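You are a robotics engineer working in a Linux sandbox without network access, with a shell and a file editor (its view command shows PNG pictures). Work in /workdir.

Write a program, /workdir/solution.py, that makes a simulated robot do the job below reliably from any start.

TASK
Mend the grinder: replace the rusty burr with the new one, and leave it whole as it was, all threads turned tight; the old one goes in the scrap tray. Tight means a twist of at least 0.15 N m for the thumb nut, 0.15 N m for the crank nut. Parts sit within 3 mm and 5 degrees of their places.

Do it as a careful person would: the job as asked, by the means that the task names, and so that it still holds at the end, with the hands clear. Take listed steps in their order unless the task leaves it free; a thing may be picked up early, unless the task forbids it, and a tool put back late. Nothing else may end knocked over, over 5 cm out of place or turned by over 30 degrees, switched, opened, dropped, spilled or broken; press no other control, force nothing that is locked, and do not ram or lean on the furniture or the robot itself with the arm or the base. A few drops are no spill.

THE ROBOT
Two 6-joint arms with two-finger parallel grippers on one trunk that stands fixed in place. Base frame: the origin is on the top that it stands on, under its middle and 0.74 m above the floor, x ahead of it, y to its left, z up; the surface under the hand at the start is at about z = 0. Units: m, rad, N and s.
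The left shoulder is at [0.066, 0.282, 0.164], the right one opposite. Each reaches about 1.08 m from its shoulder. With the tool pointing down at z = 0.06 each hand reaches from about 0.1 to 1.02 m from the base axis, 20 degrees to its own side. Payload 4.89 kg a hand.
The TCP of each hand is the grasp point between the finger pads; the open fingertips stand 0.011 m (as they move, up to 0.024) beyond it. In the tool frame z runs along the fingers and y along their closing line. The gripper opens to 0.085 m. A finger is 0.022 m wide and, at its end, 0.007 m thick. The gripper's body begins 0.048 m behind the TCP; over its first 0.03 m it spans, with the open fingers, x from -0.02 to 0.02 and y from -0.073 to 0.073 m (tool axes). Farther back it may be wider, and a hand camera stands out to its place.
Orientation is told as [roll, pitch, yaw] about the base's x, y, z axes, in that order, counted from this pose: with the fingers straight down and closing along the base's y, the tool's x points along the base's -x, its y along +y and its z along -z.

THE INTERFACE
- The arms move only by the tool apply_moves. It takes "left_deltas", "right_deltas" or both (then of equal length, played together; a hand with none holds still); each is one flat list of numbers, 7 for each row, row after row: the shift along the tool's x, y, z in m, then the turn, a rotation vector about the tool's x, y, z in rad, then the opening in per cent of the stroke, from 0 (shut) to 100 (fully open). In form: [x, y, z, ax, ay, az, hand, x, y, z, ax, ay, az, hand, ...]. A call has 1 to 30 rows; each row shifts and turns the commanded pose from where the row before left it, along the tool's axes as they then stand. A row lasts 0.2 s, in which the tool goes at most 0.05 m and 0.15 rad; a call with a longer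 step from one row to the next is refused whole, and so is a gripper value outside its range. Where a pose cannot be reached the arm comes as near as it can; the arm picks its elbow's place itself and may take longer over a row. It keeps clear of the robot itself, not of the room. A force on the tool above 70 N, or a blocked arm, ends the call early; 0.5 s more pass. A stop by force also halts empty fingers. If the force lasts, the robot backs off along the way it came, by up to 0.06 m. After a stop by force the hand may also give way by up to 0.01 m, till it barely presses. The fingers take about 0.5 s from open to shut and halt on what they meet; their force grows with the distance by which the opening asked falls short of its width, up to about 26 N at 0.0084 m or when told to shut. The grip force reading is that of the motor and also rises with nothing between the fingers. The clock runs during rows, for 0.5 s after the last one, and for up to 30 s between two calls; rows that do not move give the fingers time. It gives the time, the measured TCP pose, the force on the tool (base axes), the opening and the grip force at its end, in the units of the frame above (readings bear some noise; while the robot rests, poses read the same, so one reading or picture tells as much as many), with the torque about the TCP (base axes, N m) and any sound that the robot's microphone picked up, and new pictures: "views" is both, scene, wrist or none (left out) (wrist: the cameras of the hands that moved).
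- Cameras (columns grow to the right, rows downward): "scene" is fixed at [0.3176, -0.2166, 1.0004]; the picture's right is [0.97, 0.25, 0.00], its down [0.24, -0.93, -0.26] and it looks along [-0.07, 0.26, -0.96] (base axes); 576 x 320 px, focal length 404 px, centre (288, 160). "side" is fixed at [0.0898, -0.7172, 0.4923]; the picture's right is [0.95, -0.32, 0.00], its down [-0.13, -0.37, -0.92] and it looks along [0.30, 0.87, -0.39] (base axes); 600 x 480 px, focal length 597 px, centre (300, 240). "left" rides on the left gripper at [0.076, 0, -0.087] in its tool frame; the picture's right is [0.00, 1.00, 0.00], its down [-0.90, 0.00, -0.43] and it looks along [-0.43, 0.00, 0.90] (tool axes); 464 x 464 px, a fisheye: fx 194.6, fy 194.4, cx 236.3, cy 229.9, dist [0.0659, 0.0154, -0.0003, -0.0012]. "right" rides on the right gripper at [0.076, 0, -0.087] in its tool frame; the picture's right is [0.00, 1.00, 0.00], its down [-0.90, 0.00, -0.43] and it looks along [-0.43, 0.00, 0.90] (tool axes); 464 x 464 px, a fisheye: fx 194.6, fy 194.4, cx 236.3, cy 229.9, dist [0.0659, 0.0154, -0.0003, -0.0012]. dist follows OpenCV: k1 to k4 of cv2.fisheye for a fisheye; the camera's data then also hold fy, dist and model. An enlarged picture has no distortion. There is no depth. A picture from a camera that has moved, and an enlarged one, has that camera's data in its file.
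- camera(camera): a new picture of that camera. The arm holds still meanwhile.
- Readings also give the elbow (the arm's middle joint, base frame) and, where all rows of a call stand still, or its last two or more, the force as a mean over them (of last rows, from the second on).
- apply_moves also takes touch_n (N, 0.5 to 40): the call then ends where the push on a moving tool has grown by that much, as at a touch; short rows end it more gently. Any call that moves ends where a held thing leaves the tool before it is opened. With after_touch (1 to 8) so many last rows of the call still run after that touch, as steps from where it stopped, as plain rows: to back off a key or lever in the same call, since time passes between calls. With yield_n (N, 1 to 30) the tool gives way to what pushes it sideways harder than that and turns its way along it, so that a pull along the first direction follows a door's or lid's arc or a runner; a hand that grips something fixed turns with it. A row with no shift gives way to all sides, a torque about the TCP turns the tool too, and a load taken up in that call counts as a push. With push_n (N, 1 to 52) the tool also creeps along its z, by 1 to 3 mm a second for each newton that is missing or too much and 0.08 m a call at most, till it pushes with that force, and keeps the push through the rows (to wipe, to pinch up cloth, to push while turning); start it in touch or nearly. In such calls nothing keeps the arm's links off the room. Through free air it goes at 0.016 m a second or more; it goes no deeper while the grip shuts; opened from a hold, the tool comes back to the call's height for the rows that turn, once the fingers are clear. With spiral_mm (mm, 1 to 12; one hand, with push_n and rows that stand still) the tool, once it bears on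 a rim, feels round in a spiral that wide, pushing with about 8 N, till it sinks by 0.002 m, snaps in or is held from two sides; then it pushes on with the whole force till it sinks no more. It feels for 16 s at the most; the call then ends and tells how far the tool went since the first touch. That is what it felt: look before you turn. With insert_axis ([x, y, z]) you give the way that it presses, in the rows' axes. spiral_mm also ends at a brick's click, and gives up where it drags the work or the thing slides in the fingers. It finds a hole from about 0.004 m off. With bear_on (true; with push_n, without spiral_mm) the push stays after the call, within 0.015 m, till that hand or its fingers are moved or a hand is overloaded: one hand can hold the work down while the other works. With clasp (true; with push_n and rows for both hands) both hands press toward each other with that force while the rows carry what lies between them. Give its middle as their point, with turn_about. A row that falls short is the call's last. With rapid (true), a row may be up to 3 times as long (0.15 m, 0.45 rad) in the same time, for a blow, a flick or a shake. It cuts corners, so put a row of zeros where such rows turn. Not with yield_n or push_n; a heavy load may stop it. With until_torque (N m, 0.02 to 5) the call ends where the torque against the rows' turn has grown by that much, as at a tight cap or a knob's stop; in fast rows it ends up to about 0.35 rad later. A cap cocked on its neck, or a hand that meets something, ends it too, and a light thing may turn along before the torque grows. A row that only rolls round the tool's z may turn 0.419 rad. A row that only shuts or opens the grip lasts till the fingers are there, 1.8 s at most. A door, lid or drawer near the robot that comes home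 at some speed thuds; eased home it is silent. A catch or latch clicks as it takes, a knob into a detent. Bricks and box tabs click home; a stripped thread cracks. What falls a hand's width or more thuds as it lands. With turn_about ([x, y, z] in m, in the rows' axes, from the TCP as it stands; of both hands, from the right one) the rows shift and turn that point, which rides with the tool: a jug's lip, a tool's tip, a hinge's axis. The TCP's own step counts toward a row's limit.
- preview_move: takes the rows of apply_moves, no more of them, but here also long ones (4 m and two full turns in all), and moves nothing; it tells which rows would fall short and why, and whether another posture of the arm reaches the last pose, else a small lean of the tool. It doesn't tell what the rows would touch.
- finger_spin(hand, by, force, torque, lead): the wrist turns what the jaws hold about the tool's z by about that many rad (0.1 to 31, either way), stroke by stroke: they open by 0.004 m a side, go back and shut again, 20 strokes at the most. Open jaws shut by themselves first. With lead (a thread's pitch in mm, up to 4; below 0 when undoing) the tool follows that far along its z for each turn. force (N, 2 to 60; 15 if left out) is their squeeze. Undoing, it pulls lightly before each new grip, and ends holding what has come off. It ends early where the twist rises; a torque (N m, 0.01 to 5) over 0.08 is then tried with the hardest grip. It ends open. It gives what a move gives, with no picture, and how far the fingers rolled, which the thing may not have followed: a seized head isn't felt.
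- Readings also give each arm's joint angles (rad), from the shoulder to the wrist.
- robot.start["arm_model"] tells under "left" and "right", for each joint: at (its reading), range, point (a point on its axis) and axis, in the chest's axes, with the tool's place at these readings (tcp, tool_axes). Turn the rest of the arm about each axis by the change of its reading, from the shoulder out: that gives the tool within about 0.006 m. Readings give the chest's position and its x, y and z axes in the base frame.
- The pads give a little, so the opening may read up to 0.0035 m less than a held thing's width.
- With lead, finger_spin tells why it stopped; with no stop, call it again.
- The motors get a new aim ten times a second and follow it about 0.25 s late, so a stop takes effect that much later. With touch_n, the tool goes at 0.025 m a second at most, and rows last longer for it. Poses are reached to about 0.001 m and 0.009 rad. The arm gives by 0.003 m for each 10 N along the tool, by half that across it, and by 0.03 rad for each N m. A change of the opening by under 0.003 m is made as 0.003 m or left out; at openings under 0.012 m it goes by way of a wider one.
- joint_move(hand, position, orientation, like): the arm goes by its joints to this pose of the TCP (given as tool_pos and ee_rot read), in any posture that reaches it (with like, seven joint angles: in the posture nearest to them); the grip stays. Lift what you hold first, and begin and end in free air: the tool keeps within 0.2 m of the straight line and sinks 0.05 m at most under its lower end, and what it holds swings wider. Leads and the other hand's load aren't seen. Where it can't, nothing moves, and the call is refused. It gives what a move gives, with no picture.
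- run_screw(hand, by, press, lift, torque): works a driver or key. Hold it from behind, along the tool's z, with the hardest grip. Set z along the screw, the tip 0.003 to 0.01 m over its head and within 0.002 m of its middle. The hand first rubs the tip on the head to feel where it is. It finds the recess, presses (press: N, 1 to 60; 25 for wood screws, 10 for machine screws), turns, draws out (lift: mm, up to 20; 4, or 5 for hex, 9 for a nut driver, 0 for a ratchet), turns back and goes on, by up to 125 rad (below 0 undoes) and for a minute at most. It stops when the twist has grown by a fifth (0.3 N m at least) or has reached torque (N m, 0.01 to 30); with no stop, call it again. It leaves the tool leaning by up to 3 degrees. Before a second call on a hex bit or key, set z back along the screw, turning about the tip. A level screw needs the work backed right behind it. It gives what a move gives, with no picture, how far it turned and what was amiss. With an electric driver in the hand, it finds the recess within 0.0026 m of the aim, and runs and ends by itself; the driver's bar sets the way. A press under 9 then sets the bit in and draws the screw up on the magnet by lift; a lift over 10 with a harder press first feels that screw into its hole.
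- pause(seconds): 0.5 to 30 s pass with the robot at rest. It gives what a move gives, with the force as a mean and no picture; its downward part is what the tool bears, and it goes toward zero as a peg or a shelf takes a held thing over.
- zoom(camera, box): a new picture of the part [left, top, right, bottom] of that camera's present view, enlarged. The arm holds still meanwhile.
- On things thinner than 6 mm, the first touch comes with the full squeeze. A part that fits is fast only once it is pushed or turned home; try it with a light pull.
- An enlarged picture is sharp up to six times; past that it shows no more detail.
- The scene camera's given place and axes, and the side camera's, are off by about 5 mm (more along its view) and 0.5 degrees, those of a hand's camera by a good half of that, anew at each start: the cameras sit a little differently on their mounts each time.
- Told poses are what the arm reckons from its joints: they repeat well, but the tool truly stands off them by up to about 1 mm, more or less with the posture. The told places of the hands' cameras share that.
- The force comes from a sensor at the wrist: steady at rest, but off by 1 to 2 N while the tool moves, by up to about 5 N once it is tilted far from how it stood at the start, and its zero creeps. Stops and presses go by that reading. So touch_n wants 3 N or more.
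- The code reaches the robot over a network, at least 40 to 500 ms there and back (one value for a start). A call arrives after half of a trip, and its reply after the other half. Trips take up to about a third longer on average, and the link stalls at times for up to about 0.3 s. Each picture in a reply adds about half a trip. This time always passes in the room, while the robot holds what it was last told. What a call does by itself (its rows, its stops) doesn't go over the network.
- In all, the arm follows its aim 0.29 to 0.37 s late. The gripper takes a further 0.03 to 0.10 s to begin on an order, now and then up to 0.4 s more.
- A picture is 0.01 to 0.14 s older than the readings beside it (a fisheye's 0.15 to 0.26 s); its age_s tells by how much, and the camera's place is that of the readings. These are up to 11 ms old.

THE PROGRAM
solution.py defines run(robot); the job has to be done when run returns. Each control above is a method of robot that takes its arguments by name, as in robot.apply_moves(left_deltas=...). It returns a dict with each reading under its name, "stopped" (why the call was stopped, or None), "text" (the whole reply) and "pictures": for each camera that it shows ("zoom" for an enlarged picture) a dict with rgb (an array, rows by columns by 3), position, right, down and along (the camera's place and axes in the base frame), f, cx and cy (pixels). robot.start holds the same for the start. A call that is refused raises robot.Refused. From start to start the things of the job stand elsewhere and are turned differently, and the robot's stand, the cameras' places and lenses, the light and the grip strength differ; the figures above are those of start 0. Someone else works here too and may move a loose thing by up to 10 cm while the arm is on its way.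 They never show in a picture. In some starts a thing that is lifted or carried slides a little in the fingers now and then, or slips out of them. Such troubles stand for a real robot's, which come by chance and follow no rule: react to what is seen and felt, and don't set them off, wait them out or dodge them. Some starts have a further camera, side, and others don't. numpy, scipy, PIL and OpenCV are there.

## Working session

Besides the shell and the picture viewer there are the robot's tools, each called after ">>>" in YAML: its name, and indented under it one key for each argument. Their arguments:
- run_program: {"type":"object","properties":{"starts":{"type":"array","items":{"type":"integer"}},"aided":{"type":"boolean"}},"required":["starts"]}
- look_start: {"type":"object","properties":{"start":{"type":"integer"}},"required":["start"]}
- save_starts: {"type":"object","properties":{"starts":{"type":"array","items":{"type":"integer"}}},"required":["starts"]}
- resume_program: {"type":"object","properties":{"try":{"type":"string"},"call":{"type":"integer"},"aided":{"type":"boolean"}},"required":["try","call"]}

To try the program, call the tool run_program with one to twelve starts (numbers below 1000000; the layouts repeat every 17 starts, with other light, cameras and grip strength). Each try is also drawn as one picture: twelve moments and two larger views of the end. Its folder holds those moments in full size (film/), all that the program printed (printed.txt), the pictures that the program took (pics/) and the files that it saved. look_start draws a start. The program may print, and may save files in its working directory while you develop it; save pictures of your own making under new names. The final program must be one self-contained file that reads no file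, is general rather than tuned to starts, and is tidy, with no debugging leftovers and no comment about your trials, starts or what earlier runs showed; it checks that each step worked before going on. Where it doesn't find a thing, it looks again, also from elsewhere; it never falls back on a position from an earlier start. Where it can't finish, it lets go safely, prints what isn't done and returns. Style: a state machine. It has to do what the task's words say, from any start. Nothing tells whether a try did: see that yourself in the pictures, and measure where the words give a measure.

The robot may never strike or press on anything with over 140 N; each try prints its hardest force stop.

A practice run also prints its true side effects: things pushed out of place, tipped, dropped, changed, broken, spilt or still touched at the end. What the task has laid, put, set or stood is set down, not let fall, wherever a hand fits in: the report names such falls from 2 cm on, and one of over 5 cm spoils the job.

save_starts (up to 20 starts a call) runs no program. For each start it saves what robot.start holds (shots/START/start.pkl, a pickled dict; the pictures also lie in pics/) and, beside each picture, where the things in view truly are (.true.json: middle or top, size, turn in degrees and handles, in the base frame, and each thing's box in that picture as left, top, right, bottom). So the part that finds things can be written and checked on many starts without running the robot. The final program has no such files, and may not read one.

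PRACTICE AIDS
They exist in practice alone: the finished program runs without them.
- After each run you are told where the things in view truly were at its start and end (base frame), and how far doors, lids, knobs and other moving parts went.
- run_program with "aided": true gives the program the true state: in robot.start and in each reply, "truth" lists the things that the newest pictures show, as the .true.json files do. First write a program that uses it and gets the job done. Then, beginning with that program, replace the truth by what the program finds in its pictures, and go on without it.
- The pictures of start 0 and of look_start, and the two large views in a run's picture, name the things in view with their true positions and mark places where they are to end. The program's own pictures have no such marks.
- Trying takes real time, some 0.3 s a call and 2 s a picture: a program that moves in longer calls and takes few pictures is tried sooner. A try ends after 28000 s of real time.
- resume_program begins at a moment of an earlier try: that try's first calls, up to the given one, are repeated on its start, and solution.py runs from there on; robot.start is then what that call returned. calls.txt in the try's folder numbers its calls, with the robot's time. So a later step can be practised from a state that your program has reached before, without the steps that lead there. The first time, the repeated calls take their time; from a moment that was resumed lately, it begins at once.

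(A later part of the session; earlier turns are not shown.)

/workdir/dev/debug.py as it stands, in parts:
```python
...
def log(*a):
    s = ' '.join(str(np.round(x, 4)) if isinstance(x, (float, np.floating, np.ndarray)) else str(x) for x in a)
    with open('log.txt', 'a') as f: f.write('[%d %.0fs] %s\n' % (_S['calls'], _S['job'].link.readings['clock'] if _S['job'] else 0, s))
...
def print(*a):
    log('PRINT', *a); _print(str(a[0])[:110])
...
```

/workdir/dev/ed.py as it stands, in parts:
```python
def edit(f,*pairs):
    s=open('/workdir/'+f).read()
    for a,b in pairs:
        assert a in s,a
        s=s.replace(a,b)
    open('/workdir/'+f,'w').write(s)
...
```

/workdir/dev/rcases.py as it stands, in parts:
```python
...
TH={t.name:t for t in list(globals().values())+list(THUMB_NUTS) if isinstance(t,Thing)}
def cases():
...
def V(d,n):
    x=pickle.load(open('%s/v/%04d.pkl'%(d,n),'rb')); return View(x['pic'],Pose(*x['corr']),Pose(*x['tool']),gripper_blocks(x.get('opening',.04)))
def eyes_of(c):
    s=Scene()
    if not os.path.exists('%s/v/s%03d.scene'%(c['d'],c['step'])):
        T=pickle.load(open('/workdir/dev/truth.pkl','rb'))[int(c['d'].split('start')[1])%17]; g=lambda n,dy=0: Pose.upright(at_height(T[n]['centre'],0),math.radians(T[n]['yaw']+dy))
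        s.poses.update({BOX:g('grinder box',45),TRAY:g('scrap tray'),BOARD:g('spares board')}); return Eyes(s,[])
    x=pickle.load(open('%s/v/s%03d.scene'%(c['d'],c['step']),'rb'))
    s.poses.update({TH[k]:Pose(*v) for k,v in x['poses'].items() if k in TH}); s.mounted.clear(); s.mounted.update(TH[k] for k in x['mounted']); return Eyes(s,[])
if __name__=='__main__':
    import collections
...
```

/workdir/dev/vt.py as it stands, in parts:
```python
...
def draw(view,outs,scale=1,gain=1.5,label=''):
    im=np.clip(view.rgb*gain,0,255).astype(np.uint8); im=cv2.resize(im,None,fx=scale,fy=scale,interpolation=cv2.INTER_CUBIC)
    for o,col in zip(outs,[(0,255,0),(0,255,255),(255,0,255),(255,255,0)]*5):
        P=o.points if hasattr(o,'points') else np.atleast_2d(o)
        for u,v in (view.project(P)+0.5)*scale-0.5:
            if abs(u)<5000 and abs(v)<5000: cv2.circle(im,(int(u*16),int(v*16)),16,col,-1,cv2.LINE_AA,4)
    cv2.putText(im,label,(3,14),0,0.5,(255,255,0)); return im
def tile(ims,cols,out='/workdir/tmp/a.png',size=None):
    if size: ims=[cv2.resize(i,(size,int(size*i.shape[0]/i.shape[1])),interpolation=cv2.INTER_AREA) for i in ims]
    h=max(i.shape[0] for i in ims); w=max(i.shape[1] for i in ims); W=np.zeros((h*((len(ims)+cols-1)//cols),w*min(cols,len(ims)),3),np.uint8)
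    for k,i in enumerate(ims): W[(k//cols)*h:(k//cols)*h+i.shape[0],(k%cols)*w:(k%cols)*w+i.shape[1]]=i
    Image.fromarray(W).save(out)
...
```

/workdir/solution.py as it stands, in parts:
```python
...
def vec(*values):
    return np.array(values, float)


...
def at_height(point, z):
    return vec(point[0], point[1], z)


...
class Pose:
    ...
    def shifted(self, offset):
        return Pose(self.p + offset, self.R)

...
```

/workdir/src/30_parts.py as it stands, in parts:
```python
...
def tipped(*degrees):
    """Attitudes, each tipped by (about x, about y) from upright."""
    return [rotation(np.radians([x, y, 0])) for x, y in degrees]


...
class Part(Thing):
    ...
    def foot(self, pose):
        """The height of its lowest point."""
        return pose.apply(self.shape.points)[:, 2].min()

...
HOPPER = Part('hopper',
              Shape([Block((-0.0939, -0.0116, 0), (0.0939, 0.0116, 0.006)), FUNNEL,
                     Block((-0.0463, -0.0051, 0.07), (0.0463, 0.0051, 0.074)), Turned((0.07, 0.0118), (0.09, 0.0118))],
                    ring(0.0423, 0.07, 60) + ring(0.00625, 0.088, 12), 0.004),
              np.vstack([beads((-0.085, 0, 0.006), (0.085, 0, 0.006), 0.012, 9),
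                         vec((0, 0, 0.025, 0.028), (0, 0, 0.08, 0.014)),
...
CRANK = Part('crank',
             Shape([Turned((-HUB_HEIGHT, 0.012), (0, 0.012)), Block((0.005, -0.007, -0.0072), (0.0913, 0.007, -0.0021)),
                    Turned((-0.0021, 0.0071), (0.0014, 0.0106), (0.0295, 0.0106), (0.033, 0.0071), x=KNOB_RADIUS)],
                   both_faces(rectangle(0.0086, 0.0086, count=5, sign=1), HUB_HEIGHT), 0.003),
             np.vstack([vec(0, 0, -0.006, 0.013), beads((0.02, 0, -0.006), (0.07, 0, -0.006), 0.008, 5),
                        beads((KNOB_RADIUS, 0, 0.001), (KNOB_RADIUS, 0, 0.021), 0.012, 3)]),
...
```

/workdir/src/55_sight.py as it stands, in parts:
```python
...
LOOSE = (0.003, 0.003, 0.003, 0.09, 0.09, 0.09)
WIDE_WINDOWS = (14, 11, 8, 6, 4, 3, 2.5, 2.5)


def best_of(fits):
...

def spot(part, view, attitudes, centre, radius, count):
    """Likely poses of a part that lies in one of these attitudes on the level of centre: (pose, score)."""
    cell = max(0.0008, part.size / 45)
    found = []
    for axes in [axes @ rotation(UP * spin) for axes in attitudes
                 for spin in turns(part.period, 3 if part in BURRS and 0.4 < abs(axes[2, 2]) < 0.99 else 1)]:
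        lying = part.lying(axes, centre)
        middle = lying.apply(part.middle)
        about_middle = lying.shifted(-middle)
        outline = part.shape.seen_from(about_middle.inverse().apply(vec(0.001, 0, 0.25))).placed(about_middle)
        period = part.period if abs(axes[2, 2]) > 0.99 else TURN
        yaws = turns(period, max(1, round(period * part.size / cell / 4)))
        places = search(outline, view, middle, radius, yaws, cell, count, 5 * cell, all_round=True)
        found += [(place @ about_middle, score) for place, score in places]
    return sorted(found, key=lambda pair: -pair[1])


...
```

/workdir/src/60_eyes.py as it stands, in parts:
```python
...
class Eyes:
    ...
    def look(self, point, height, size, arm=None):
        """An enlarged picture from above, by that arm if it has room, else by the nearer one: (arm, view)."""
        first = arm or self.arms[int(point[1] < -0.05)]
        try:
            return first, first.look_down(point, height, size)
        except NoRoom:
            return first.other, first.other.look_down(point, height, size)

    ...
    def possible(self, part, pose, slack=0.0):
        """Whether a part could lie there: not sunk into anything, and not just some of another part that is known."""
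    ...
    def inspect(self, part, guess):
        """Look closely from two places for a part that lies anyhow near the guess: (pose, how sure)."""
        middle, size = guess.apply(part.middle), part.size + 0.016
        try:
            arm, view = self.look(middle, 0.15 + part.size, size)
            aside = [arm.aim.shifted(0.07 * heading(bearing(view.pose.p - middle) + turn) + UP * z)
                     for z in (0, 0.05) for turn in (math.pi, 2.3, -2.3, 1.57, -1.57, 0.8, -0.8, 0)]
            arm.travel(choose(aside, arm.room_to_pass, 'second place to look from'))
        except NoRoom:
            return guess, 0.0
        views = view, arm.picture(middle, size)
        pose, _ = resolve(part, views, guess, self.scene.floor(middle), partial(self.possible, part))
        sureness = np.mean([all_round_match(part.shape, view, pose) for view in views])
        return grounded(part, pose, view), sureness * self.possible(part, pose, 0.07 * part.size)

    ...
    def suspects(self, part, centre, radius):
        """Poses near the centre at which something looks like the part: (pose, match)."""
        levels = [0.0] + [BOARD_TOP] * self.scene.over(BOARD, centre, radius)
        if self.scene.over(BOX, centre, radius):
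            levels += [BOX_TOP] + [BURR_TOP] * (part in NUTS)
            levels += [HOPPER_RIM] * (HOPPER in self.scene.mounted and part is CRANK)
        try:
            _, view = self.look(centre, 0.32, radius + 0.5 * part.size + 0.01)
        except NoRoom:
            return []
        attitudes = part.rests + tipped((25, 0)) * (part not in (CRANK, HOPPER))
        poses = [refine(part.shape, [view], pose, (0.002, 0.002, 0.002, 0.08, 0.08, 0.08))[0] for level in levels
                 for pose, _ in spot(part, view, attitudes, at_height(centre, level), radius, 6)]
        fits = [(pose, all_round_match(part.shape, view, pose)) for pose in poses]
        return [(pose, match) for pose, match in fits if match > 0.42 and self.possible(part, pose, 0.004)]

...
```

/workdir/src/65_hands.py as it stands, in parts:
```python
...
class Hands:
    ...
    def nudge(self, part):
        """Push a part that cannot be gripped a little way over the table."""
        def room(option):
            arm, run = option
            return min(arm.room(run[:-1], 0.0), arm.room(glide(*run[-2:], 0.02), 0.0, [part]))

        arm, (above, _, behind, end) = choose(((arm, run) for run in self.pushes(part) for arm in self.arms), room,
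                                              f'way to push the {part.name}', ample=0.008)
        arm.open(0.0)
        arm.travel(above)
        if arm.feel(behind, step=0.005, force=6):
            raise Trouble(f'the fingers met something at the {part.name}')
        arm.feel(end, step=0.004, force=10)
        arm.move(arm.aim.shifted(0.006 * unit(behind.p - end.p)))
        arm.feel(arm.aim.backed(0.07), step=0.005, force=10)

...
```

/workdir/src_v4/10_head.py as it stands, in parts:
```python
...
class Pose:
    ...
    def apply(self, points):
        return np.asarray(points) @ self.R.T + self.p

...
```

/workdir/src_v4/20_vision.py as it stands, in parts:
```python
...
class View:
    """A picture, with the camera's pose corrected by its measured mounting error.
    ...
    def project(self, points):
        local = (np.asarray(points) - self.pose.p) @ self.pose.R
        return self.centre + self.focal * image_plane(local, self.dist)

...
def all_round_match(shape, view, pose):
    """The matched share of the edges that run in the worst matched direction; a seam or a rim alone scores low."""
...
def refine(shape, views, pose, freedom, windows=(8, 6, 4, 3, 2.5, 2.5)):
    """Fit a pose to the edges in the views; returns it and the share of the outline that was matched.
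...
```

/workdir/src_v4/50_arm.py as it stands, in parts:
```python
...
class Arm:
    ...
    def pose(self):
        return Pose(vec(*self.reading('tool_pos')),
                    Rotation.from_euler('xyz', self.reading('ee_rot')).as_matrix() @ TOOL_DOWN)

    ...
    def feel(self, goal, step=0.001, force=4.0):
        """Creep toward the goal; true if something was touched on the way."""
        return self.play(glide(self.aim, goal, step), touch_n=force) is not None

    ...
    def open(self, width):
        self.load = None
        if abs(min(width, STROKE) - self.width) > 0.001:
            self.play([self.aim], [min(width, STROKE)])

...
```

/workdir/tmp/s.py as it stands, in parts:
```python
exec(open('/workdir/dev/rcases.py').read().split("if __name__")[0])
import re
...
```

```bash
cd /workdir && cat > dev/t34.py <<'EOF'
exec(open('/workdir/dev/rcases.py').read().split("if __name__")[0])
import collections
R=collections.defaultdict(list)
def tone(part,view,pose):
    pts=pose.apply(part.middle+0.6*(part.shape.points[::3]-part.middle))
    px=view.project(pts).round().astype(int); h,w=view.rgb.shape[:2]
    px=px[(px[:,0]>=0)&(px[:,0]<w)&(px[:,1]>=0)&(px[:,1]<h)]
    c=view.rgb[px[:,1],px[:,0]].astype(float)+8
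    return np.median(np.stack([np.log(c[:,0]/c[:,1]),np.log(c[:,2]/c[:,1]),np.log(c.mean(1)/128)],1),0)
for c in cases():
    part=TH[c['part']]
    try: views=[V(c['d'],c['n0']),V(c['d'],c['n'])]
    except Exception as e: continue
    s=np.mean([all_round_match(part.shape,v,c['fit']) for v in views])
    ok=math.dist(c['fit'].apply(part.middle),c['c'])<(.025 if part in (CRANK,HOPPER) else .012)
    t=np.mean([tone(part,v,c['fit']) for v in views],0)
    R[(c['part'].replace('first ','').replace('second ',''),ok)].append((s,*t))
for k in sorted(R):
    a=np.array(sorted(R[k])); 
    if not k[1]: a=a[a[:,0]>.36]
    print(k,len(R[k])); print('  ',' '.join('%.2f(%.2f,%.2f,%.1f)'%tuple(r) for r in (a[:22] if k[1] else a[-22:])))
EOF
grep -n "def project\|def coloured\|def table_tone\|def all_round_match" -A10 src/20_vision.py | head -70; OMP_NUM_THREADS=1 timeout 200 python3 dev/t34.py
```

```text
23:    def project(self, points):
24-        local = (np.asarray(points) - self.pose.p) @ self.pose.R
25-        return self.centre + self.focal * image_plane(local, self.dist)
26-
27-    def inside(self, pixels, margin=3):
28-        height, width = self.rgb.shape[:2]
29-        u, v = pixels[..., 0], pixels[..., 1]
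30-        framed = (u > margin) & (u < width - margin) & (v > margin) & (v < height - margin)
31-        return framed if self.dist is None else framed & (np.linalg.norm(pixels - self.centre, axis=-1) < 0.47 * width)
32-
33-    def outline(self, shape, pose):
--
42:    def table_tone(self):
43-        table, valid = self.top_down(self.tones, at_height(self.pose.p, 0) * [1, 0.7, 1], 0.0, 15, 0.015)
44-        return np.median(table[valid], axis=0)
45-
46:    def coloured(self, colour, table_tone):
47-        """The same view, bright only where it stands out from the table's tone toward that colour."""
48-        view = copy.copy(self)
49-        view.tones = np.repeat(((self.tones - table_tone) @ colour > 1)[..., None], 3, -1).astype(np.float32)
50-        return view
51-
52-    def top_down(self, image, centre, z, reach, cell):
53-        """The image laid onto the level plane at height z, indexed [x, y], and where it is valid."""
54-        steps = np.arange(-reach, reach + 1) * cell
55-        grid = np.stack(np.meshgrid(centre[0] + steps, centre[1] + steps, [z], indexing='ij'), -1)
56-        pixels = self.project(grid[:, :, 0])
--
196:def all_round_match(shape, view, pose):
197-    """The matched share of the edges that run in the worst matched direction; a seam or a rim alone scores low."""
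198-    outline, tolerance = view.outline(shape, pose).placed(pose), edge_tolerance(shape, view, pose)
199-    normals, found, weights = nearest_edges(outline, view, max(2.5, round(4 * tolerance) / 2))
200-    weights = weights * (np.abs(((view.project(outline.points) - found) * normals).sum(1)) < tolerance)
201-    matched = np.linalg.pinv(normals.T @ normals) @ (normals.T * weights) @ normals
202-    return float(np.linalg.eigvals(matched).real.min())
203-
204-
205-def refine(shape, views, pose, freedom, windows=(8, 6, 4, 3, 2.5, 2.5)):
206-    """Fit a pose to the edges in the views; returns it and the share of the outline that was matched.
('crank', False) 121
   0.36(1.19,-0.24,-0.7) 0.36(0.33,-0.27,-1.5) 0.37(1.14,-0.24,-0.7) 0.37(0.72,-0.79,-1.1) 0.38(0.63,-0.53,-0.7) 0.38(1.02,-0.22,-0.5) 0.38(1.13,-0.23,-0.7) 0.38(0.85,-1.02,-0.9) 0.38(1.13,-0.23,-0.7) 0.38(0.09,-0.21,-0.3) 0.39(1.13,-0.28,-0.9) 0.39(0.47,-0.57,-0.5) 0.39(0.06,-0.20,-0.2) 0.40(0.77,-1.02,-0.9) 0.41(0.82,-0.96,-1.1) 0.41(0.54,-0.61,-0.8) 0.41(1.11,-0.27,-0.7) 0.42(0.47,-0.53,-0.7) 0.43(0.82,-0.93,-1.1) 0.44(1.12,-0.28,-0.8) 0.44(1.15,-0.30,-0.9) 0.51(0.25,-0.21,-1.4)
('crank', True) 33
   0.26(0.54,-0.64,-0.9) 0.27(0.46,-0.53,-0.7) 0.28(0.47,-0.52,-0.7) 0.30(0.48,-0.57,-0.6) 0.34(0.49,-0.56,-0.7) 0.35(0.54,-0.58,-0.9) 0.39(0.55,-0.59,-1.2) 0.39(0.51,-0.55,-0.9) 0.39(0.49,-0.56,-0.9) 0.45(0.51,-0.51,-0.8) 0.46(0.48,-0.52,-0.8) 0.46(0.50,-0.54,-0.7) 0.46(0.51,-0.56,-0.8) 0.47(0.54,-0.62,-1.0) 0.48(0.50,-0.53,-0.8) 0.49(0.50,-0.51,-0.8) 0.50(0.51,-0.53,-0.9) 0.50(0.50,-0.51,-0.8) 0.51(0.53,-0.58,-1.1) 0.52(0.48,-0.52,-0.5) 0.52(0.48,-0.54,-0.8) 0.53(0.50,-0.57,-0.9)
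('crank nut', False) 185
   0.38(0.64,-1.13,-0.8) 0.38(0.65,-0.74,-1.0) 0.39(0.72,-0.76,-0.5) 0.40(0.54,-1.01,-0.7) 0.41(0.57,-1.03,-0.7) 0.41(1.04,-0.42,-0.5) 0.41(0.52,-0.98,-0.7)
('crank nut', True) 39
   0.15(0.31,-0.23,-0.3) 0.24(0.44,-0.31,-0.9) 0.40(0.30,-0.17,-0.6) 0.51(0.23,-0.19,-0.3) 0.53(0.19,-0.13,-0.3) 0.54(0.32,-0.22,-0.7) 0.54(0.18,-0.14,-0.3) 0.58(0.21,-0.14,-0.4) 0.59(0.37,-0.17,-0.3) 0.59(0.21,-0.14,-0.4) 0.59(0.19,-0.14,-0.4) 0.60(0.15,-0.12,-0.2) 0.60(0.17,-0.13,-0.1) 0.63(0.19,-0.14,-0.3) 0.64(0.19,-0.14,-0.4) 0.65(0.19,-0.10,-0.4) 0.67(0.40,-0.23,-0.7) 0.68(0.37,-0.20,-0.5) 0.68(0.31,-0.18,-0.5) 0.69(0.32,-0.17,-0.6) 0.69(0.28,-0.15,-0.6) 0.70(0.37,-0.17,-0.3)
('hopper', False) 14
   
('hopper', True) 28
   0.68(0.38,-0.69,-0.7) 0.68(0.38,-0.70,-0.7) 0.69(0.29,-0.21,-1.3) 0.70(0.38,-0.69,-0.7) 0.70(0.38,-0.70,-0.7) 0.71(0.38,-0.68,-0.7) 0.71(0.38,-0.69,-0.7) 0.72(0.38,-0.70,-0.8) 0.72(0.38,-0.67,-0.7) 0.72(0.38,-0.70,-0.7) 0.73(0.35,-0.67,-0.7) 0.73(0.33,-0.25,-1.3) 0.73(0.23,-0.52,-0.6) 0.74(0.32,-0.59,-0.6) 0.75(0.26,-0.19,-1.5) 0.77(0.20,-0.15,-1.4) 0.77(0.35,-0.65,-0.7) 0.77(0.21,-0.18,-1.3) 0.77(0.36,-0.27,-1.3) 0.79(0.26,-0.17,-1.3) 0.79(0.31,-0.63,-0.8) 0.80(0.21,-0.17,-1.2)
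('new burr', False) 132
   0.40(0.43,-0.32,-1.6) 0.40(0.43,-0.64,-1.3) 0.41(0.58,-0.80,-1.0) 0.41(0.33,-0.21,-0.9) 0.41(1.26,-0.36,-1.4) 0.42(1.20,-0.24,-1.1) 0.42(1.29,-0.29,-1.4) 0.42(1.16,-0.19,-1.0) 0.43(0.34,-0.16,-0.8) 0.43(1.25,-0.25,-1.3) 0.43(0.34,-0.41,-1.6) 0.43(0.24,-0.14,-1.1) 0.44(0.25,-0.19,-1.5) 0.44(0.98,-0.41,-0.9) 0.44(0.30,-0.19,-1.2) 0.44(0.36,-0.30,-1.8) 0.44(0.12,-0.05,-1.4) 0.45(1.28,-0.28,-1.4) 0.46(0.43,-0.44,-1.3) 0.46(0.27,-0.08,-1.4) 0.49(0.22,-0.12,-1.4) 0.54(0.19,-0.22,-1.3)
('new burr', True) 169
   0.39(0.15,-0.17,-0.4) 0.41(0.19,-0.21,-0.4) 0.42(0.20,-0.17,-0.3) 0.42(0.20,-0.18,-0.4) 0.43(0.25,-0.18,-0.4) 0.43(0.18,-0.16,-0.4) 0.44(0.20,-0.18,-0.3) 0.44(0.26,-0.19,-0.3) 0.44(0.19,-0.17,-0.3) 0.45(0.27,-0.21,-0.5) 0.45(0.22,-0.17,-0.3) 0.45(0.22,-0.17,-0.4) 0.45(0.22,-0.18,-0.3) 0.45(0.20,-0.17,-0.3) 0.45(0.25,-0.18,-0.4) 0.46(0.22,-0.18,-0.4) 0.46(0.23,-0.18,-0.4) 0.46(0.22,-0.18,-0.3) 0.46(0.27,-0.20,-0.4) 0.46(0.23,-0.18,-0.4) 0.46(0.19,-0.17,-0.3) 0.47(0.21,-0.18,-0.4)
('rusty burr', False) 3
   
('rusty burr', True) 44
   0.39(0.43,-0.27,-0.7) 0.58(0.41,-0.27,-0.7) 0.64(0.68,-0.56,-0.8) 0.66(0.61,-0.52,-0.8) 0.67(0.64,-0.50,-0.3) 0.67(0.67,-0.52,-0.4) 0.67(0.62,-0.55,-0.7) 0.68(0.57,-0.53,-0.6) 0.69(0.68,-0.59,-0.8) 0.70(0.64,-0.60,-0.8) 0.75(0.68,-0.55,-0.8) 0.76(0.60,-0.54,-0.7) 0.77(0.69,-0.54,-0.6) 0.77(0.62,-0.52,-0.7) 0.78(0.59,-0.52,-0.7) 0.79(0.68,-0.58,-0.8) 0.79(0.62,-0.55,-0.6) 0.79(0.59,-0.50,-0.5) 0.80(0.66,-0.48,-0.5) 0.81(0.65,-0.53,-0.3) 0.82(0.62,-0.48,-0.4) 0.83(0.61,-0.45,-0.4)
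('thumb nut', False) 89
   0.36(0.07,-0.05,-1.1) 0.37(1.19,-0.50,-0.7) 0.38(0.68,-0.76,-0.5) 0.38(0.64,-0.57,-0.6) 0.38(1.13,-0.44,-0.9) 0.43(0.40,-0.19,-0.6) 0.44(0.37,-0.18,-0.5) 0.44(0.16,-0.11,-1.0) 0.45(0.37,-0.18,-0.5) 0.46(0.37,-0.18,-0.5) 0.46(0.40,-0.19,-0.5) 0.48(0.39,-0.19,-0.6)
('thumb nut', True) 38
   0.34(0.49,-1.02,-0.6) 0.49(0.51,-0.97,-0.7) 0.52(0.43,-0.93,-0.6) 0.59(0.64,-1.08,-0.9) 0.62(0.55,-1.05,-0.9) 0.67(0.47,-0.97,-0.5) 0.67(0.48,-1.08,-0.6) 0.69(0.55,-1.01,-0.8) 0.69(0.53,-1.01,-0.8) 0.69(0.62,-1.08,-0.9) 0.71(0.68,-1.17,-0.9) 0.71(0.47,-1.02,-0.5) 0.71(0.60,-1.10,-0.7) 0.72(0.59,-1.03,-0.8) 0.72(0.48,-1.07,-0.6) 0.73(0.63,-1.11,-0.8) 0.73(0.67,-1.17,-0.9) 0.74(0.39,-0.83,-0.6) 0.74(0.57,-1.02,-0.9) 0.75(0.55,-1.07,-1.0) 0.75(0.49,-1.02,-0.8) 0.75(0.54,-1.07,-0.9)
```

```bash
cd /workdir && sed -n 1,50p src/20_vision.py; sed -n 18,139p src/30_parts.py; sed -n 60,100p src/55_sight.py; cat >> dev/t34.py <<'EOF'
print()
for k in sorted(R):
    if k[1]:
        a=np.array(R[k]); a=a[a[:,0]>.38]; print(k,len(a)); print(np.percentile(a[:,1:],[0,5,50,95,100],axis=0).round(2).T)
EOF
OMP_NUM_THREADS=1 timeout 200 python3 dev/t34.py | tail -24
```

```text
# ---------------------------------------------------------------- pictures and edge fitting

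RED, GREY = vec(2.5, -5, 2.5), vec(-3, 0, 3)


class View:
    """A picture, with the camera's pose corrected by its measured mounting error.

    screens are what stands in the camera's way, as blocks in the axes of the tool.
    """

    def __init__(self, picture, correction=ORIGIN, tool=ORIGIN, screens=()):
        self.tool, self.screens = tool, screens
        axes = np.column_stack([picture['right'], picture['down'], picture['along']])
        self.told = Pose(np.array(picture['position'], float), Rotation.from_matrix(axes).as_matrix())
        self.pose = self.told @ correction
        self.focal = vec(picture['f'], picture.get('fy', picture['f']))
        self.centre = vec(picture['cx'], picture['cy']) - 0.5
        self.dist = picture['dist'] if picture.get('model') == 'fisheye' else None
        self.rgb = np.asarray(picture['rgb'], np.float32)
        self.tones = cv2.GaussianBlur(np.log(self.rgb + 20), (0, 0), 1.0)

    def project(self, points):
        local = (np.asarray(points) - self.pose.p) @ self.pose.R
        return self.centre + self.focal * image_plane(local, self.dist)

    def inside(self, pixels, margin=3):
        height, width = self.rgb.shape[:2]
        u, v = pixels[..., 0], pixels[..., 1]
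        framed = (u > margin) & (u < width - margin) & (v > margin) & (v < height - margin)
        return framed if self.dist is None else framed & (np.linalg.norm(pixels - self.centre, axis=-1) < 0.47 * width)

    def outline(self, shape, pose):
        """The edges of a shape at that pose that the camera can see, in the shape's axes."""
        outline = shape.seen_from(pose.inverse().apply(self.pose.p))
        points, eye = (self.tool.inverse() @ pose).apply(outline.points), self.tool.inverse().apply(self.pose.p)
        hidden = np.zeros(len(points), bool)
        for screen in self.screens:
            hidden |= screen.between(points, eye)
        return outline if hidden.mean() > 0.7 else outline.only(~hidden)

    def table_tone(self):
        table, valid = self.top_down(self.tones, at_height(self.pose.p, 0) * [1, 0.7, 1], 0.0, 15, 0.015)
        return np.median(table[valid], axis=0)

    def coloured(self, colour, table_tone):
        """The same view, bright only where it stands out from the table's tone toward that colour."""
        view = copy.copy(self)
        view.tones = np.repeat(((self.tones - table_tone) @ colour > 1)[..., None], 3, -1).astype(np.float32)
        return view
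    """Attitudes, each tipped by (about x, about y) from upright."""
    return [rotation(np.radians([x, y, 0])) for x, y in degrees]


@dataclass(frozen=True, eq=False)
class Thing:
    """What a thing looks like and the room it takes: spheres, and a block (middle, half sizes)."""
    name: str
    shape: object
    spheres: np.ndarray
    block: tuple = None


@dataclass(frozen=True, eq=False)
class Part(Thing):
    """A part of the grinder.

    width is what the fingers span at its usual grasp, period the turn after which it looks the same,
    handle (x, lower z, upper z, width) a round stretch to grip it by, pinches (x, z, closing axis, width)
    further places to grip it, and rests the ways it may lie.
    """
    width: float = 0.0
    period: float = 0.0
    handle: tuple = None
    pinches: list = ()
    rests: list = ()

    @cached_property
    def middle(self):
        return (self.shape.points.min(0) + self.shape.points.max(0)) / 2

    @cached_property
    def size(self):
        return float(np.linalg.norm(self.shape.points - self.middle, axis=1).max())

    @cached_property
    def core(self):
        x, lower, upper, _ = self.handle
        return vec(x, 0, (lower + upper) / 2)

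    def fills(self, pose, points):
        """Whether any of the points is inside it; the hopper's funnel is hollow."""
        local = pose.inverse().apply(points)
        return any(solid.holds(local).any() for solid in self.shape.solids if solid is not FUNNEL)

    def foot(self, pose):
        """The height of its lowest point."""
        return pose.apply(self.shape.points)[:, 2].min()

    def lying(self, axes, point):
        """The pose with those axes in which the part lies on a level top, its middle over that point."""
        pose = Pose(point - axes @ self.middle, axes)
        return pose.shifted(UP * (point[2] - self.foot(pose)))


def both_faces(outline, height):
    return outline + outline.placed(Pose(-UP * height, rotation(vec(math.pi, 0, 0))))


def nut(name, width):
    radius = width / 2
    shape = Shape([Turned((-NUT_HEIGHT, 0.007), (-0.009, 0.007)),
                   Turned((-0.009, radius - 0.001), (-0.008, radius), (-0.001, radius), (0, radius - 0.001))],
                  both_faces(ring(0.0033, count=16), NUT_HEIGHT))
    return Part(name, shape, vec(0, 0, -NUT_HEIGHT / 2, radius + 0.001)[None], width=width,
                handle=(0, -0.008, -0.001, width), pinches=[(0, -NUT_HEIGHT / 2, 2, NUT_HEIGHT)],
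                rests=tipped((0, 0), (90, 0), (180, 0)))


def burr(name):
    shape = Shape([Turned((-BURR_HEIGHT, 0.01775), (-0.021, 0.01775), (0, 0.0118))],
                  both_faces(rectangle(0.01264, 0.01264, count=12, sign=1), BURR_HEIGHT), 0.003, 0.0004)
    return Part(name, shape, vec(0, 0, -0.019, 0.019)[None], width=0.036, period=TURN / 4,
                handle=(0, -0.029, -0.019, 0.036), pinches=[(0, -BURR_HEIGHT / 2, 2, BURR_HEIGHT)],
                rests=tipped((0, 0), (106, 0), (180, 0)))


NOTHING = np.zeros((0, 4))
DIAGONAL = Pose.upright([0, 0, 0], math.pi / 4)
LEAFLET_SLOPE = Pose(vec(0.082, 0, 0.125), rotation(vec(0, 0.468, 0)))
FUNNEL = Turned((0, 0.0267), (0.037, 0.0267), (0.07, 0.0458))
SCREW_TIP = ring(0.003, -0.0008, 24, -1) + ring(0.0021, 0, 16)
CRANK_ARM = (line((0.015, -0.007, -0.003), (0.072, -0.007, -0.003), 14)
             + line((0.072, 0.007, -0.003), (0.015, 0.007, -0.003), 14))

BOX = Thing('box', rectangle(0.148, 0.148, BOX_TOP, count=10).placed(DIAGONAL),
            vec((STUD_RADIUS, 0, 0.1, 0.007), (-STUD_RADIUS, 0, 0.1, 0.007)),
            (DIAGONAL.shifted(UP * BOX_TOP / 2), vec(0.078, 0.078, BOX_TOP / 2)))
SPINDLE = Thing('spindle', rectangle(0.008, 0.008, HUB_TOP - SPINDLE_TOP) + ring(0.0021, count=16),
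                beads((0, 0, -0.003), (0, 0, -0.09), 0.006, 9))
HOPPER = Part('hopper',
              Shape([Block((-0.0939, -0.0116, 0), (0.0939, 0.0116, 0.006)), FUNNEL,
                     Block((-0.0463, -0.0051, 0.07), (0.0463, 0.0051, 0.074)), Turned((0.07, 0.0118), (0.09, 0.0118))],
                    ring(0.0423, 0.07, 60) + ring(0.00625, 0.088, 12), 0.004),
              np.vstack([beads((-0.085, 0, 0.006), (0.085, 0, 0.006), 0.012, 9),
                         vec((0, 0, 0.025, 0.028), (0, 0, 0.08, 0.014)),
                         np.column_stack([ring(0.033, 0.058, count=10).points, np.full(10, 0.016)])]),
              width=0.0233, period=TURN / 2, handle=(0, 0.014, 0.034, 0.0534),
              rests=tipped((0, 0), (75, 0), (150, 0)))
CRANK = Part('crank',
             Shape([Turned((-HUB_HEIGHT, 0.012), (0, 0.012)), Block((0.005, -0.007, -0.0072), (0.0913, 0.007, -0.0021)),
                    Turned((-0.0021, 0.0071), (0.0014, 0.0106), (0.0295, 0.0106), (0.033, 0.0071), x=KNOB_RADIUS)],
                   both_faces(rectangle(0.0086, 0.0086, count=5, sign=1), HUB_HEIGHT), 0.003),
             np.vstack([vec(0, 0, -0.006, 0.013), beads((0.02, 0, -0.006), (0.07, 0, -0.006), 0.008, 5),
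                        beads((KNOB_RADIUS, 0, 0.001), (KNOB_RADIUS, 0, 0.021), 0.012, 3)]),
             width=0.0139, period=TURN, handle=(KNOB_RADIUS, 0.01, 0.028, 0.0212),
             pinches=[(x, -0.0046, *way) for x in (0.045, 0.028) for way in ((1, 0.0139), (2, 0.0051))]
             + [(0, -HUB_HEIGHT / 2, 2, HUB_HEIGHT)],
             rests=tipped((0, 3), (91, 0), (-91, 0), (0, 160)))
CRANK_NUT = nut('crank nut', 0.027)
THUMB_NUTS = nut('first thumb nut', 0.0248), nut('second thumb nut', 0.0248)
NUTS = (CRANK_NUT, *THUMB_NUTS)
BURRS = OLD_BURR, NEW_BURR = burr('rusty burr'), burr('new burr')
TRAY = Thing('scrap tray', rectangle(0.13, 0.11, TRAY_RIM), NOTHING,
             (Pose.upright([0, 0, 0.0125]), vec(0.065, 0.055, 0.0125)))
BOARD = Thing('spares board', rectangle(0.12, 0.12, 0.01), beads((0, 0, 0.012), (0, 0, 0.022), 0.008, 3),
              (Pose.upright([0, 0, 0.005]), vec(0.06, 0.06, 0.005)))
LEAFLET = Thing('leaflet',
                line((0, 0.21, 0.002), (0, -0.21, 0.002), 14, -1)
                + line((0, -0.21, 0), (0.067, -0.21, 0.132), 5, -1)
                + line((0.067, 0.21, 0.132), (0, 0.21, 0), 5, -1),
                beads((0.15, -0.15, 0), (0.15, 0.15, 0), 0.07, 4), (LEAFLET_SLOPE, vec(0.018, 0.21, 0.15)))
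        rises = [pose.shifted(ray * rise) for rise in np.arange(-0.024, 0.049, 0.004)]
        pose = max(rises, key=lambda risen: refine(part.shape, views[1:], risen, PINNED, (8, 4))[1])
        fits.append(refine(part.shape, views, pose, freedom, WIDE_WINDOWS))

    def merit(found):
        edges = len(views[0].outline(part.shape, found[0]).points)
        match = np.mean([found[1] + all_round_match(part.shape, view, found[0]) for view in views]) / 2
        return (match + 0.2 * possible(found[0])) * edges ** 0.25

    pose, _ = max(fits, key=merit)
    spins = turns(part.period, 6 if part in BURRS else 1)
    return best_of(refine(part.shape, views, pose.spun(spin), freedom) for spin in spins)


def grounded(part, pose, view):
    """A part that is about on the table is slid along the line of sight to rest on it."""
    if part.foot(pose) > 0.003:
        return pose
    ray = view.pose.p - pose.apply(part.middle)
    return pose.shifted(-part.foot(pose) * ray / ray[2])


def nearest_twin(pose, other, period):
    """The pose, turned by its symmetry to lie nearest to the other one."""
    yaw = (pose.inverse() @ other).yaw
    return pose.spun(yaw - wrap(yaw, period) if period else yaw)


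def solve_mounting(sightings, guess):
    """A hand camera's mounting error, and a point's place, from views of that point at a known height."""
    def unpack(x):
        return Pose(x[:3] * 0.004, rotation(x[3:6] * 0.005)), guess + x[6:] * [0.01, 0.01, 0.0001]

    def misfit(x):
        correction, point = unpack(x)
        errors = [image_plane((camera @ correction).inverse().apply(point)) - image_plane(local)
                  for camera, local in sightings]
        return np.concatenate([np.ravel(errors) / 0.001, x])

    solution = least_squares(misfit, np.zeros(9))
    return (*unpack(solution.x), float(np.abs(solution.fun[:-9]).max()) * 0.001)
('crank', True) 27
[[ 0.48  0.48  0.51  1.1   1.1 ]
 [-0.62 -0.58 -0.52 -0.42 -0.4 ]
 [-1.2  -1.04 -0.83 -0.62 -0.54]]
('crank nut', True) 37
[[ 0.15  0.18  0.32  0.37  0.4 ]
 [-0.27 -0.22 -0.18 -0.13 -0.1 ]
 [-0.7  -0.65 -0.43 -0.25 -0.11]]
('hopper', True) 28
[[ 0.2   0.21  0.32  0.38  0.45]
 [-0.72 -0.7  -0.55 -0.15 -0.15]
 [-1.53 -1.47 -0.8  -0.64 -0.62]]
('new burr', True) 169
[[ 0.05  0.13  0.22  0.33  0.38]
 [-0.28 -0.26 -0.17 -0.09 -0.04]
 [-0.62 -0.52 -0.34  0.09  0.27]]
('rusty burr', True) 44
[[ 0.41  0.56  0.64  0.68  0.71]
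 [-0.6  -0.57 -0.52 -0.45 -0.27]
 [-0.83 -0.78 -0.54 -0.29 -0.17]]
('thumb nut', True) 37
[[ 0.39  0.43  0.55  0.66  0.68]
 [-1.17 -1.12 -1.03 -0.93 -0.83]
 [-0.98 -0.95 -0.79 -0.57 -0.49]]
```

```bash
cd /workdir && cat > tmp/e.py <<'EOF'
exec(open('dev/ed.py').read())
edit('src/20_vision.py',("""    def coloured(self, colour, table_tone):""",'''    def colour_at(self, points):
        """The prevailing colour at these points, as logarithms: (red over green, blue over green, brightness)."""
        u, v = np.clip(self.project(points), 0, np.array(self.rgb.shape[1::-1]) - 1).round().astype(int).T
        red, green, blue = self.rgb[v, u].T + 8
        return np.median(np.log([red / green, blue / green, (red + green + blue) / 384]), axis=1)

    def coloured(self, colour, table_tone):'''))
edit('src/30_parts.py',
("further places to grip it, and rests the ways it may lie.","further places to grip it, rests the ways it may lie, and colour is as View.colour_at gives it."),
("    rests: list = ()\n","    rests: list = ()\n    colour: tuple = None\n"),
("def nut(name, width):","def nut(name, width, colour):"),
("rests=tipped((0, 0), (90, 0), (180, 0)))","rests=tipped((0, 0), (90, 0), (180, 0)), colour=colour)"),
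("def burr(name):","def burr(name, colour):"),
("rests=tipped((0, 0), (106, 0), (180, 0)))","rests=tipped((0, 0), (106, 0), (180, 0)), colour=colour)"),
("NOTHING = np.zeros((0, 4))\n","STEEL, BRASS, RUST = (0.25, -0.18, -0.28), (0.55, -1.02, -0.75), (0.6, -0.48, -0.5)\nNOTHING = np.zeros((0, 4))\n"),
("rests=tipped((0, 0), (75, 0), (150, 0)))","rests=tipped((0, 0), (75, 0), (150, 0)), colour=(0.32, -0.44, -1.05))"),
("(-91, 0), (0, 160)))","(-91, 0), (0, 160)), colour=(0.52, -0.52, -0.85))"),
("nut('crank nut', 0.027)","nut('crank nut', 0.027, STEEL)"),
("nut('first thumb nut', 0.0248), nut('second thumb nut', 0.0248)","nut('first thumb nut', 0.0248, BRASS), nut('second thumb nut', 0.0248, BRASS)"),
("burr('rusty burr'), burr('new burr')","burr('rusty burr', RUST), burr('new burr', STEEL)"))
edit('src/55_sight.py',
("WIDE_WINDOWS = (14, 11, 8, 6, 4, 3, 2.5, 2.5)\n","WIDE_WINDOWS = (14, 11, 8, 6, 4, 3, 2.5, 2.5)\nCOLOUR_SPREAD = vec(0.22, 0.24, 0.42)\n"),
("def spot(part, view,",'''def likeness(part, view, pose):
    """How well the part's edges show at that pose, less a forfeit if what is there has another colour."""
    colour = view.colour_at(pose.apply(0.4 * part.middle + 0.6 * part.shape.points[::3]))
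    forfeit = 0.15 * np.clip(np.abs((colour - part.colour) / COLOUR_SPREAD).max() - 1, 0, 1)
    return all_round_match(part.shape, view, pose) - forfeit


def spot(part, view,'''))
edit('src/60_eyes.py',
("np.mean([all_round_match(part.shape, view, pose) for view in views])","np.mean([likeness(part, view, pose) for view in views])"),
("(pose, all_round_match(part.shape, view, pose)) for pose in poses","(pose, likeness(part, view, pose)) for pose in poses"),
("self.look(centre, 0.32, radius + 0.5 * part.size + 0.01)","self.look(centre, 0.32 + 0.06 * (part is HOPPER), radius + 0.7 * part.size + 0.008)"))
edit('src/65_hands.py',
("        arm.feel(end, step=0.004, force=10)\n","        arm.feel(end, step=0.004, force=10)\n        self.poses[part] = self.poses[part].shifted(0.9 * at_height(arm.aim.p - behind.p, 0))\n"))
EOF
cp -r src src_v5 && python3 tmp/e.py && dev/build.sh && cat dev/t32.py | head -40; python3 -c "
import solution as s
print([(p.name,round(p.size,3)) for p in (s.HOPPER,s.CRANK,s.NEW_BURR,s.CRANK_NUT)])"; grep -n "def viewpoint" -A22 src/50_arm.py; grep -n "suspects\|=====\|DROP" runs/037_start42/log.txt | sed -n 20,75p | cut -c1-160
```

```text
2547 solution.py
A=__import__('sys').argv
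exec(open('/workdir/dev/t26.py').read().split('def least')[0])
NN={'thumb nut':THUMB_NUTS[0],'crank nut':CRANK_NUT,'burr':NEW_BURR,'rusty burr':OLD_BURR,'grinder crank':CRANK,'grinder hopper':HOPPER}
D=[(f,p,c,t,z,R,at_height(vec(*c)+vec(.03,.02,0),0)) for f,p,c,t,z,R in D]
k=0
for f,c,t in pickle.load(open('dev/hunt_cases.pkl','rb')):
    k+=1
    if t['tilt']>60 or k%9==0: D.append((f,NN[t['name']],t['centre'],t['tilt'],t['foot_top_z'][0],.096,c))
for n in (1608,1931): D.append((f'runs/029_start42/v/{n}.pkl',THUMB_NUTS[0],(.209,.579,.013),90,0,.096,vec(.24,.52,0)))
for f,part,c,tilt,z0,R,cen in D[int(A[1])::2]:
    v=vload(f); c=vec(*c)
    if not v.inside(v.project(c),15): continue
    others=[vec(*t['centre']) for t in (v.truth or []) if 'centre' in t and ('nut' in t['name'] or 'burr' in t['name']) and flat_distance(t['centre'],c)>.01]
    def px(a,b): return np.linalg.norm(v.project(a)-v.project(b))/v.focal[0]*.3
    def rep(L):
        h=[s for p,s in L if px(p.apply(part.middle),c)<.012]; m=[s for p,s in L if px(p.apply(part.middle),c)>.03 and all(px(p.apply(part.middle),o)>.02 for o in others)]
        return '%.2f/%.2f%s'%(max(h+[0]),max(m+[0]),' ' if max(h+[0])>max(m+[0]) else '!')
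    out=[]
    for AR in (False,True):
        F=[x for lev in {0,.088 if z0>.06 else .01 if z0>.008 else 0} for x in spot(part,v,part.rests+tipped((25,0))*(part not in (CRANK,HOPPER)),at_height(cen,lev),R,6)]
        G=[refine(part.shape,[v],p,(.002,.002,.002,.08,.08,.08))[0] for p,s in F]
        out+=[rep(F),rep([(p,all_round_match(part.shape,v,p)) for p in G]),'|']
    print(f[5:-4].replace('_start','.').replace('/v/','.'),'%-9s t%3d z%.2f'%(part.name[-9:],tilt,z0),*out,flush=True)
[('hopper', 0.105), ('crank', 0.058), ('new burr', 0.023), ('crank nut', 0.015)]
262:    def viewpoint(self, point, height):
263-        """A tool pose with the camera that high over the point, or as nearly over it as there is room."""
264-        inward = unit(at_height(WORK_CENTRE - point, 0))
265-        attitudes = [tool_axes(yaw, pitch) for pitch in (0.0, 0.45) for yaw in tool_yaw(self.aim) + turns(TURN, 12)]
266-        options = []
267-        for offset in (UP * 0, UP * 0.06, inward * 0.07, inward * 0.14 + UP * 0.1):
268-            poses = [Pose(point + UP * height + offset - axes @ self.mount.p, axes) for axes in attitudes]
269-            options += sorted(poses, key=lambda pose: self.effort(pose) + 200 * (1 + pose.axis[2]))
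270-        return choose(options, self.room_to_pass, f'place for the {self.side} camera to look from', ample=0.018)
271-
272-    def look_down(self, point, height, size):
273-        """An enlarged picture from above the point."""
274-        self.travel(self.viewpoint(point, height))
275-        return self.picture(point, size)
276-
277-    def room_to_pass(self, pose):
278-        """The clearance at a pose that a route is to end at."""
279-        posture = Posture(self.side, [pose])
280-        load = placed(self.load.spheres, self.hold) if self.load else NOTHING
281-        ends = posture.carried(np.vstack([finger_spheres(self.width), load]))
282-        return min(self.room([pose]), self.scene.room(ends, [self.load]))
283-
284-
77:[820 1407s] suspects [0.288 0.128] []
78:[823 1415s] suspects [0.24 0.12] []
79:[826 1423s] suspects [0.4  0.12] []
80:[829 1432s] suspects [0.24 0.28] []
81:[832 1440s] suspects [ 0.24 -0.04] []
82:[835 1450s] suspects [0.4  0.28] []
83:[838 1458s] suspects [ 0.4  -0.04] []
84:[841 1466s] suspects [0.08 0.12] []
85:[844 1475s] suspects [0.08 0.28] []
86:[847 1482s] suspects [ 0.08 -0.04] []
87:[850 1492s] suspects [0.56 0.12] []
88:[853 1498s] suspects [0.56 0.28] []
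89:[856 1506s] suspects [0.24 0.44] []
90:[859 1518s] suspects [ 0.56 -0.04] []
91:[863 1532s] suspects [ 0.24 -0.2 ] []
92:[867 1542s] suspects [0.4  0.44] []
93:[871 1553s] suspects [ 0.4 -0.2] []
94:[875 1563s] suspects [0.08 0.44] []
95:[879 1575s] suspects [ 0.08 -0.2 ] []
96:[883 1587s] suspects [0.56 0.44] []
97:[887 1599s] suspects [ 0.56 -0.2 ] []
98:[891 1610s] suspects [0.24 0.6 ] []
99:[894 1615s] suspects [0.4 0.6] []
100:[898 1625s] suspects [ 0.24 -0.36] []
101:[901 1630s] suspects [ 0.4  -0.36] []
102:[905 1641s] suspects [0.08 0.6 ] []
103:[909 1652s] suspects [ 0.08 -0.36] []
104:[913 1664s] suspects [0.56 0.6 ] []
105:[917 1675s] suspects [ 0.56 -0.36] []
107:[917 1675s] ===== 16 RECOVER hopper
109:[923 1689s] ===== 17 SEARCH hopper
112:[932 1717s] suspects [0.288 0.128] []
113:[935 1725s] suspects [0.24 0.12] []
114:[938 1733s] suspects [0.4  0.12] []
115:[941 1741s] suspects [0.24 0.28] []
116:[944 1751s] suspects [ 0.24 -0.04] []
117:[947 1761s] suspects [0.4  0.28] []
118:[950 1770s] suspects [ 0.4  -0.04] []
119:[953 1777s] suspects [0.08 0.12] []
120:[956 1785s] suspects [0.08 0.28] []
121:[959 1793s] suspects [ 0.08 -0.04] []
122:[962 1803s] suspects [0.56 0.12] []
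123:[965 1809s] suspects [0.56 0.28] []
124:[968 1818s] suspects [0.24 0.44] []
125:[971 1831s] suspects [ 0.56 -0.04] []
126:[975 1844s] suspects [ 0.24 -0.2 ] []
127:[979 1855s] suspects [0.4  0.44] []
128:[983 1865s] suspects [ 0.4 -0.2] []
129:[987 1876s] suspects [0.08 0.44] []
130:[991 1889s] suspects [ 0.08 -0.2 ] []
131:[995 1901s] suspects [0.56 0.44] []
132:[999 1912s] suspects [ 0.56 -0.2 ] []
133:[1003 1923s] suspects [0.24 0.6 ] []
134:[1006 1930s] suspects [0.4 0.6] []
135:[1010 1939s] suspects [ 0.24 -0.36] []
136:[1013 1945s] suspects [ 0.4  -0.36] []
```

```bash
cd /workdir && grep -n "hopper" runs/037_start42/log.txt | tail -32 | cut -c1-190; cat > dev/t35.py <<'EOF'
exec(open('/workdir/dev/rcases.py').read().split("if __name__")[0])
d='/workdir/runs/037_start42'; part=HOPPER; E=eyes_of(dict(d=d,step=17)); ims=[]
for n,cen in ((867,(.4,.44)),(856,(.24,.44)),(835,(.4,.28))):
    v=V(d,n); print(v.pose.p, v.rgb.shape)
    G=[refine(part.shape,[v],p,(.002,.002,.002,.08,.08,.08))[0] for p,s in spot(part,v,part.rests,vec(*cen,0),.096,6)]
    G.sort(key=lambda p:-likeness(part,v,p))
    for p in G[:3]: print(n,p.apply(part.middle).round(3),round(math.degrees(p.tilt)),'%.2f %.2f'%(likeness(part,v,p),all_round_match(part.shape,v,p)),E.possible(part,p,.004),round(part.foot(p),4))
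    ims.append(draw(v,[(part.shape,G[0])]))
tile(ims)
EOF
grep -n "def draw\|def tile" -A9 dev/vt.py; OMP_NUM_THREADS=1 python3 dev/t35.py
```

```text
214:[1256 2629s] ===== 23 SEARCH hopper
215:[1262 2636s] resolve hopper m=0.43 [198.1  48.8 171.6] yaw 164.5 tilt 100.1  | T [0.345, 0.399, 0.045] -129.0 150
246:[1369 2946s] resolve hopper m=0.78 [345.1 398.8  44.6] yaw -129.3 tilt 150.1  | T [0.345, 0.399, 0.045] -129.0 150
247:[1369 2946s] ===== 24 STAND_UP hopper
248:[1369 2946s] ===== 25 MAKE_ROOM hopper
255:[1406 3019s] ===== 26 SEARCH hopper
256:[1412 3028s] resolve hopper m=0.74 [344.5 398.3  44.7] yaw -129.2 tilt 150.2 d=[-0.6 -0.4 -0.2] | T [0.345, 0.399, 0.045] -129.0 150
260:[1419 3059s] ===== 28 STAND_UP hopper
261:[1419 3059s] ===== 29 MAKE_ROOM hopper
273:[1471 3144s] ===== 32 STAND_UP hopper
274:[1471 3144s] ===== 33 MAKE_ROOM hopper
275:[1477 3164s] ===== 34 SEARCH hopper
276:[1483 3172s] resolve hopper m=0.38 [354.8 403.3  50.2] yaw -146.5 tilt 100.9  | T [0.382, 0.371, 0.045] -142.0 150
307:[1573 3431s] PRINT SEARCH: the hopper is nowhere to be seen
308:[1573 3431s] ===== 35 RECOVER hopper
310:[1578 3444s] ===== 36 SEARCH hopper
311:[1584 3453s] resolve hopper m=0.31 [353.3 391.8  49.5] yaw -145.3 tilt 158.9  | T [0.382, 0.371, 0.045] -142.0 150
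342:[1675 3721s] PRINT SEARCH: the hopper is nowhere to be seen
343:[1675 3721s] ===== 37 RECOVER hopper
345:[1680 3734s] ===== 38 SEARCH hopper
346:[1686 3743s] resolve hopper m=0.33 [356.4 401.8  48.1] yaw -143.8 tilt 107.6  | T [0.382, 0.371, 0.045] -142.0 150
377:[1777 4009s] PRINT SEARCH: the hopper is nowhere to be seen
378:[1777 4009s] ===== 39 RECOVER hopper
380:[1782 4021s] ===== 40 SEARCH hopper
381:[1788 4030s] resolve hopper m=0.34 [356.  390.9  50.8] yaw -143.8 tilt 125.7  | T [0.382, 0.371, 0.045] -142.0 150
412:[1878 4282s] PRINT SEARCH: the hopper is nowhere to be seen
413:[1878 4282s] ===== 41 RECOVER hopper
415:[1883 4294s] ===== 42 SEARCH hopper
416:[1889 4303s] resolve hopper m=0.29 [353.1 395.6  44.2] yaw -142.9 tilt 152.8  | T [0.382, 0.371, 0.045] -142.0 150
447:[1979 4542s] PRINT SEARCH: the hopper is nowhere to be seen
448:[1979 4542s] ===== 43 GIVE_UP hopper
449:[1983 4552s] PRINT Not done: the rusty burr is not in the scrap tray; the new burr is not fitted; the hopper is not fitted; the first thumb nut is not fitted; the second thumb nut is not
7:def draw(view,outs,scale=1,gain=1.5,label=''):
8-    im=np.clip(view.rgb*gain,0,255).astype(np.uint8); im=cv2.resize(im,None,fx=scale,fy=scale,interpolation=cv2.INTER_CUBIC)
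9-    for o,col in zip(outs,[(0,255,0),(0,255,255),(255,0,255),(255,255,0)]*5):
10-        P=o.points if hasattr(o,'points') else np.atleast_2d(o)
11-        for u,v in (view.project(P)+0.5)*scale-0.5:
12-            if abs(u)<5000 and abs(v)<5000: cv2.circle(im,(int(u*16),int(v*16)),16,col,-1,cv2.LINE_AA,4)
13-    cv2.putText(im,label,(3,14),0,0.5,(255,255,0)); return im
14:def tile(ims,cols,out='/workdir/tmp/a.png',size=None):
15-    if size: ims=[cv2.resize(i,(size,int(size*i.shape[0]/i.shape[1])),interpolation=cv2.INTER_AREA) for i in ims]
16-    h=max(i.shape[0] for i in ims); w=max(i.shape[1] for i in ims); W=np.zeros((h*((len(ims)+cols-1)//cols),w*min(cols,len(ims)),3),np.uint8)
17-    for k,i in enumerate(ims): W[(k//cols)*h:(k//cols)*h+i.shape[0],(k%cols)*w:(k%cols)*w+i.shape[1]]=i
18-    Image.fromarray(W).save(out)
19-def truth0(s):
20-    T={}
21-    for f in glob.glob(f'/workdir/shots/{s%17}/pics/*.true.json'):
22-        for t in json.load(open(f))['things']: T.setdefault(t['name'],t)
23-    return T
[0.4001 0.4452 0.3265] (464, 464, 3)
867 [0.345 0.399 0.045] 150 0.40 0.40 True -0.0003
867 [0.353 0.401 0.045] 1 0.28 0.28 True -0.0006
867 [0.345 0.41  0.039] 74 0.27 0.27 True 0.0007Traceback (most recent call last):
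  File "/workdir/dev/t35.py", line 8, in <module>
    ims.append(draw(v,[(part.shape,G[0])]))
               ~~~~^^^^^^^^^^^^^^^^^^^^^^^
  File "<string>", line 11, in draw
  File "/workdir/src/20_vision.py", line 24, in project
    local = (np.asarray(points) - self.pose.p) @ self.pose.R
             ~~~~~~~~~~~~~~~~~~~^~~~~~~~~~~~~
ValueError: operands could not be broadcast together with shapes (1,2) (3,) 
```

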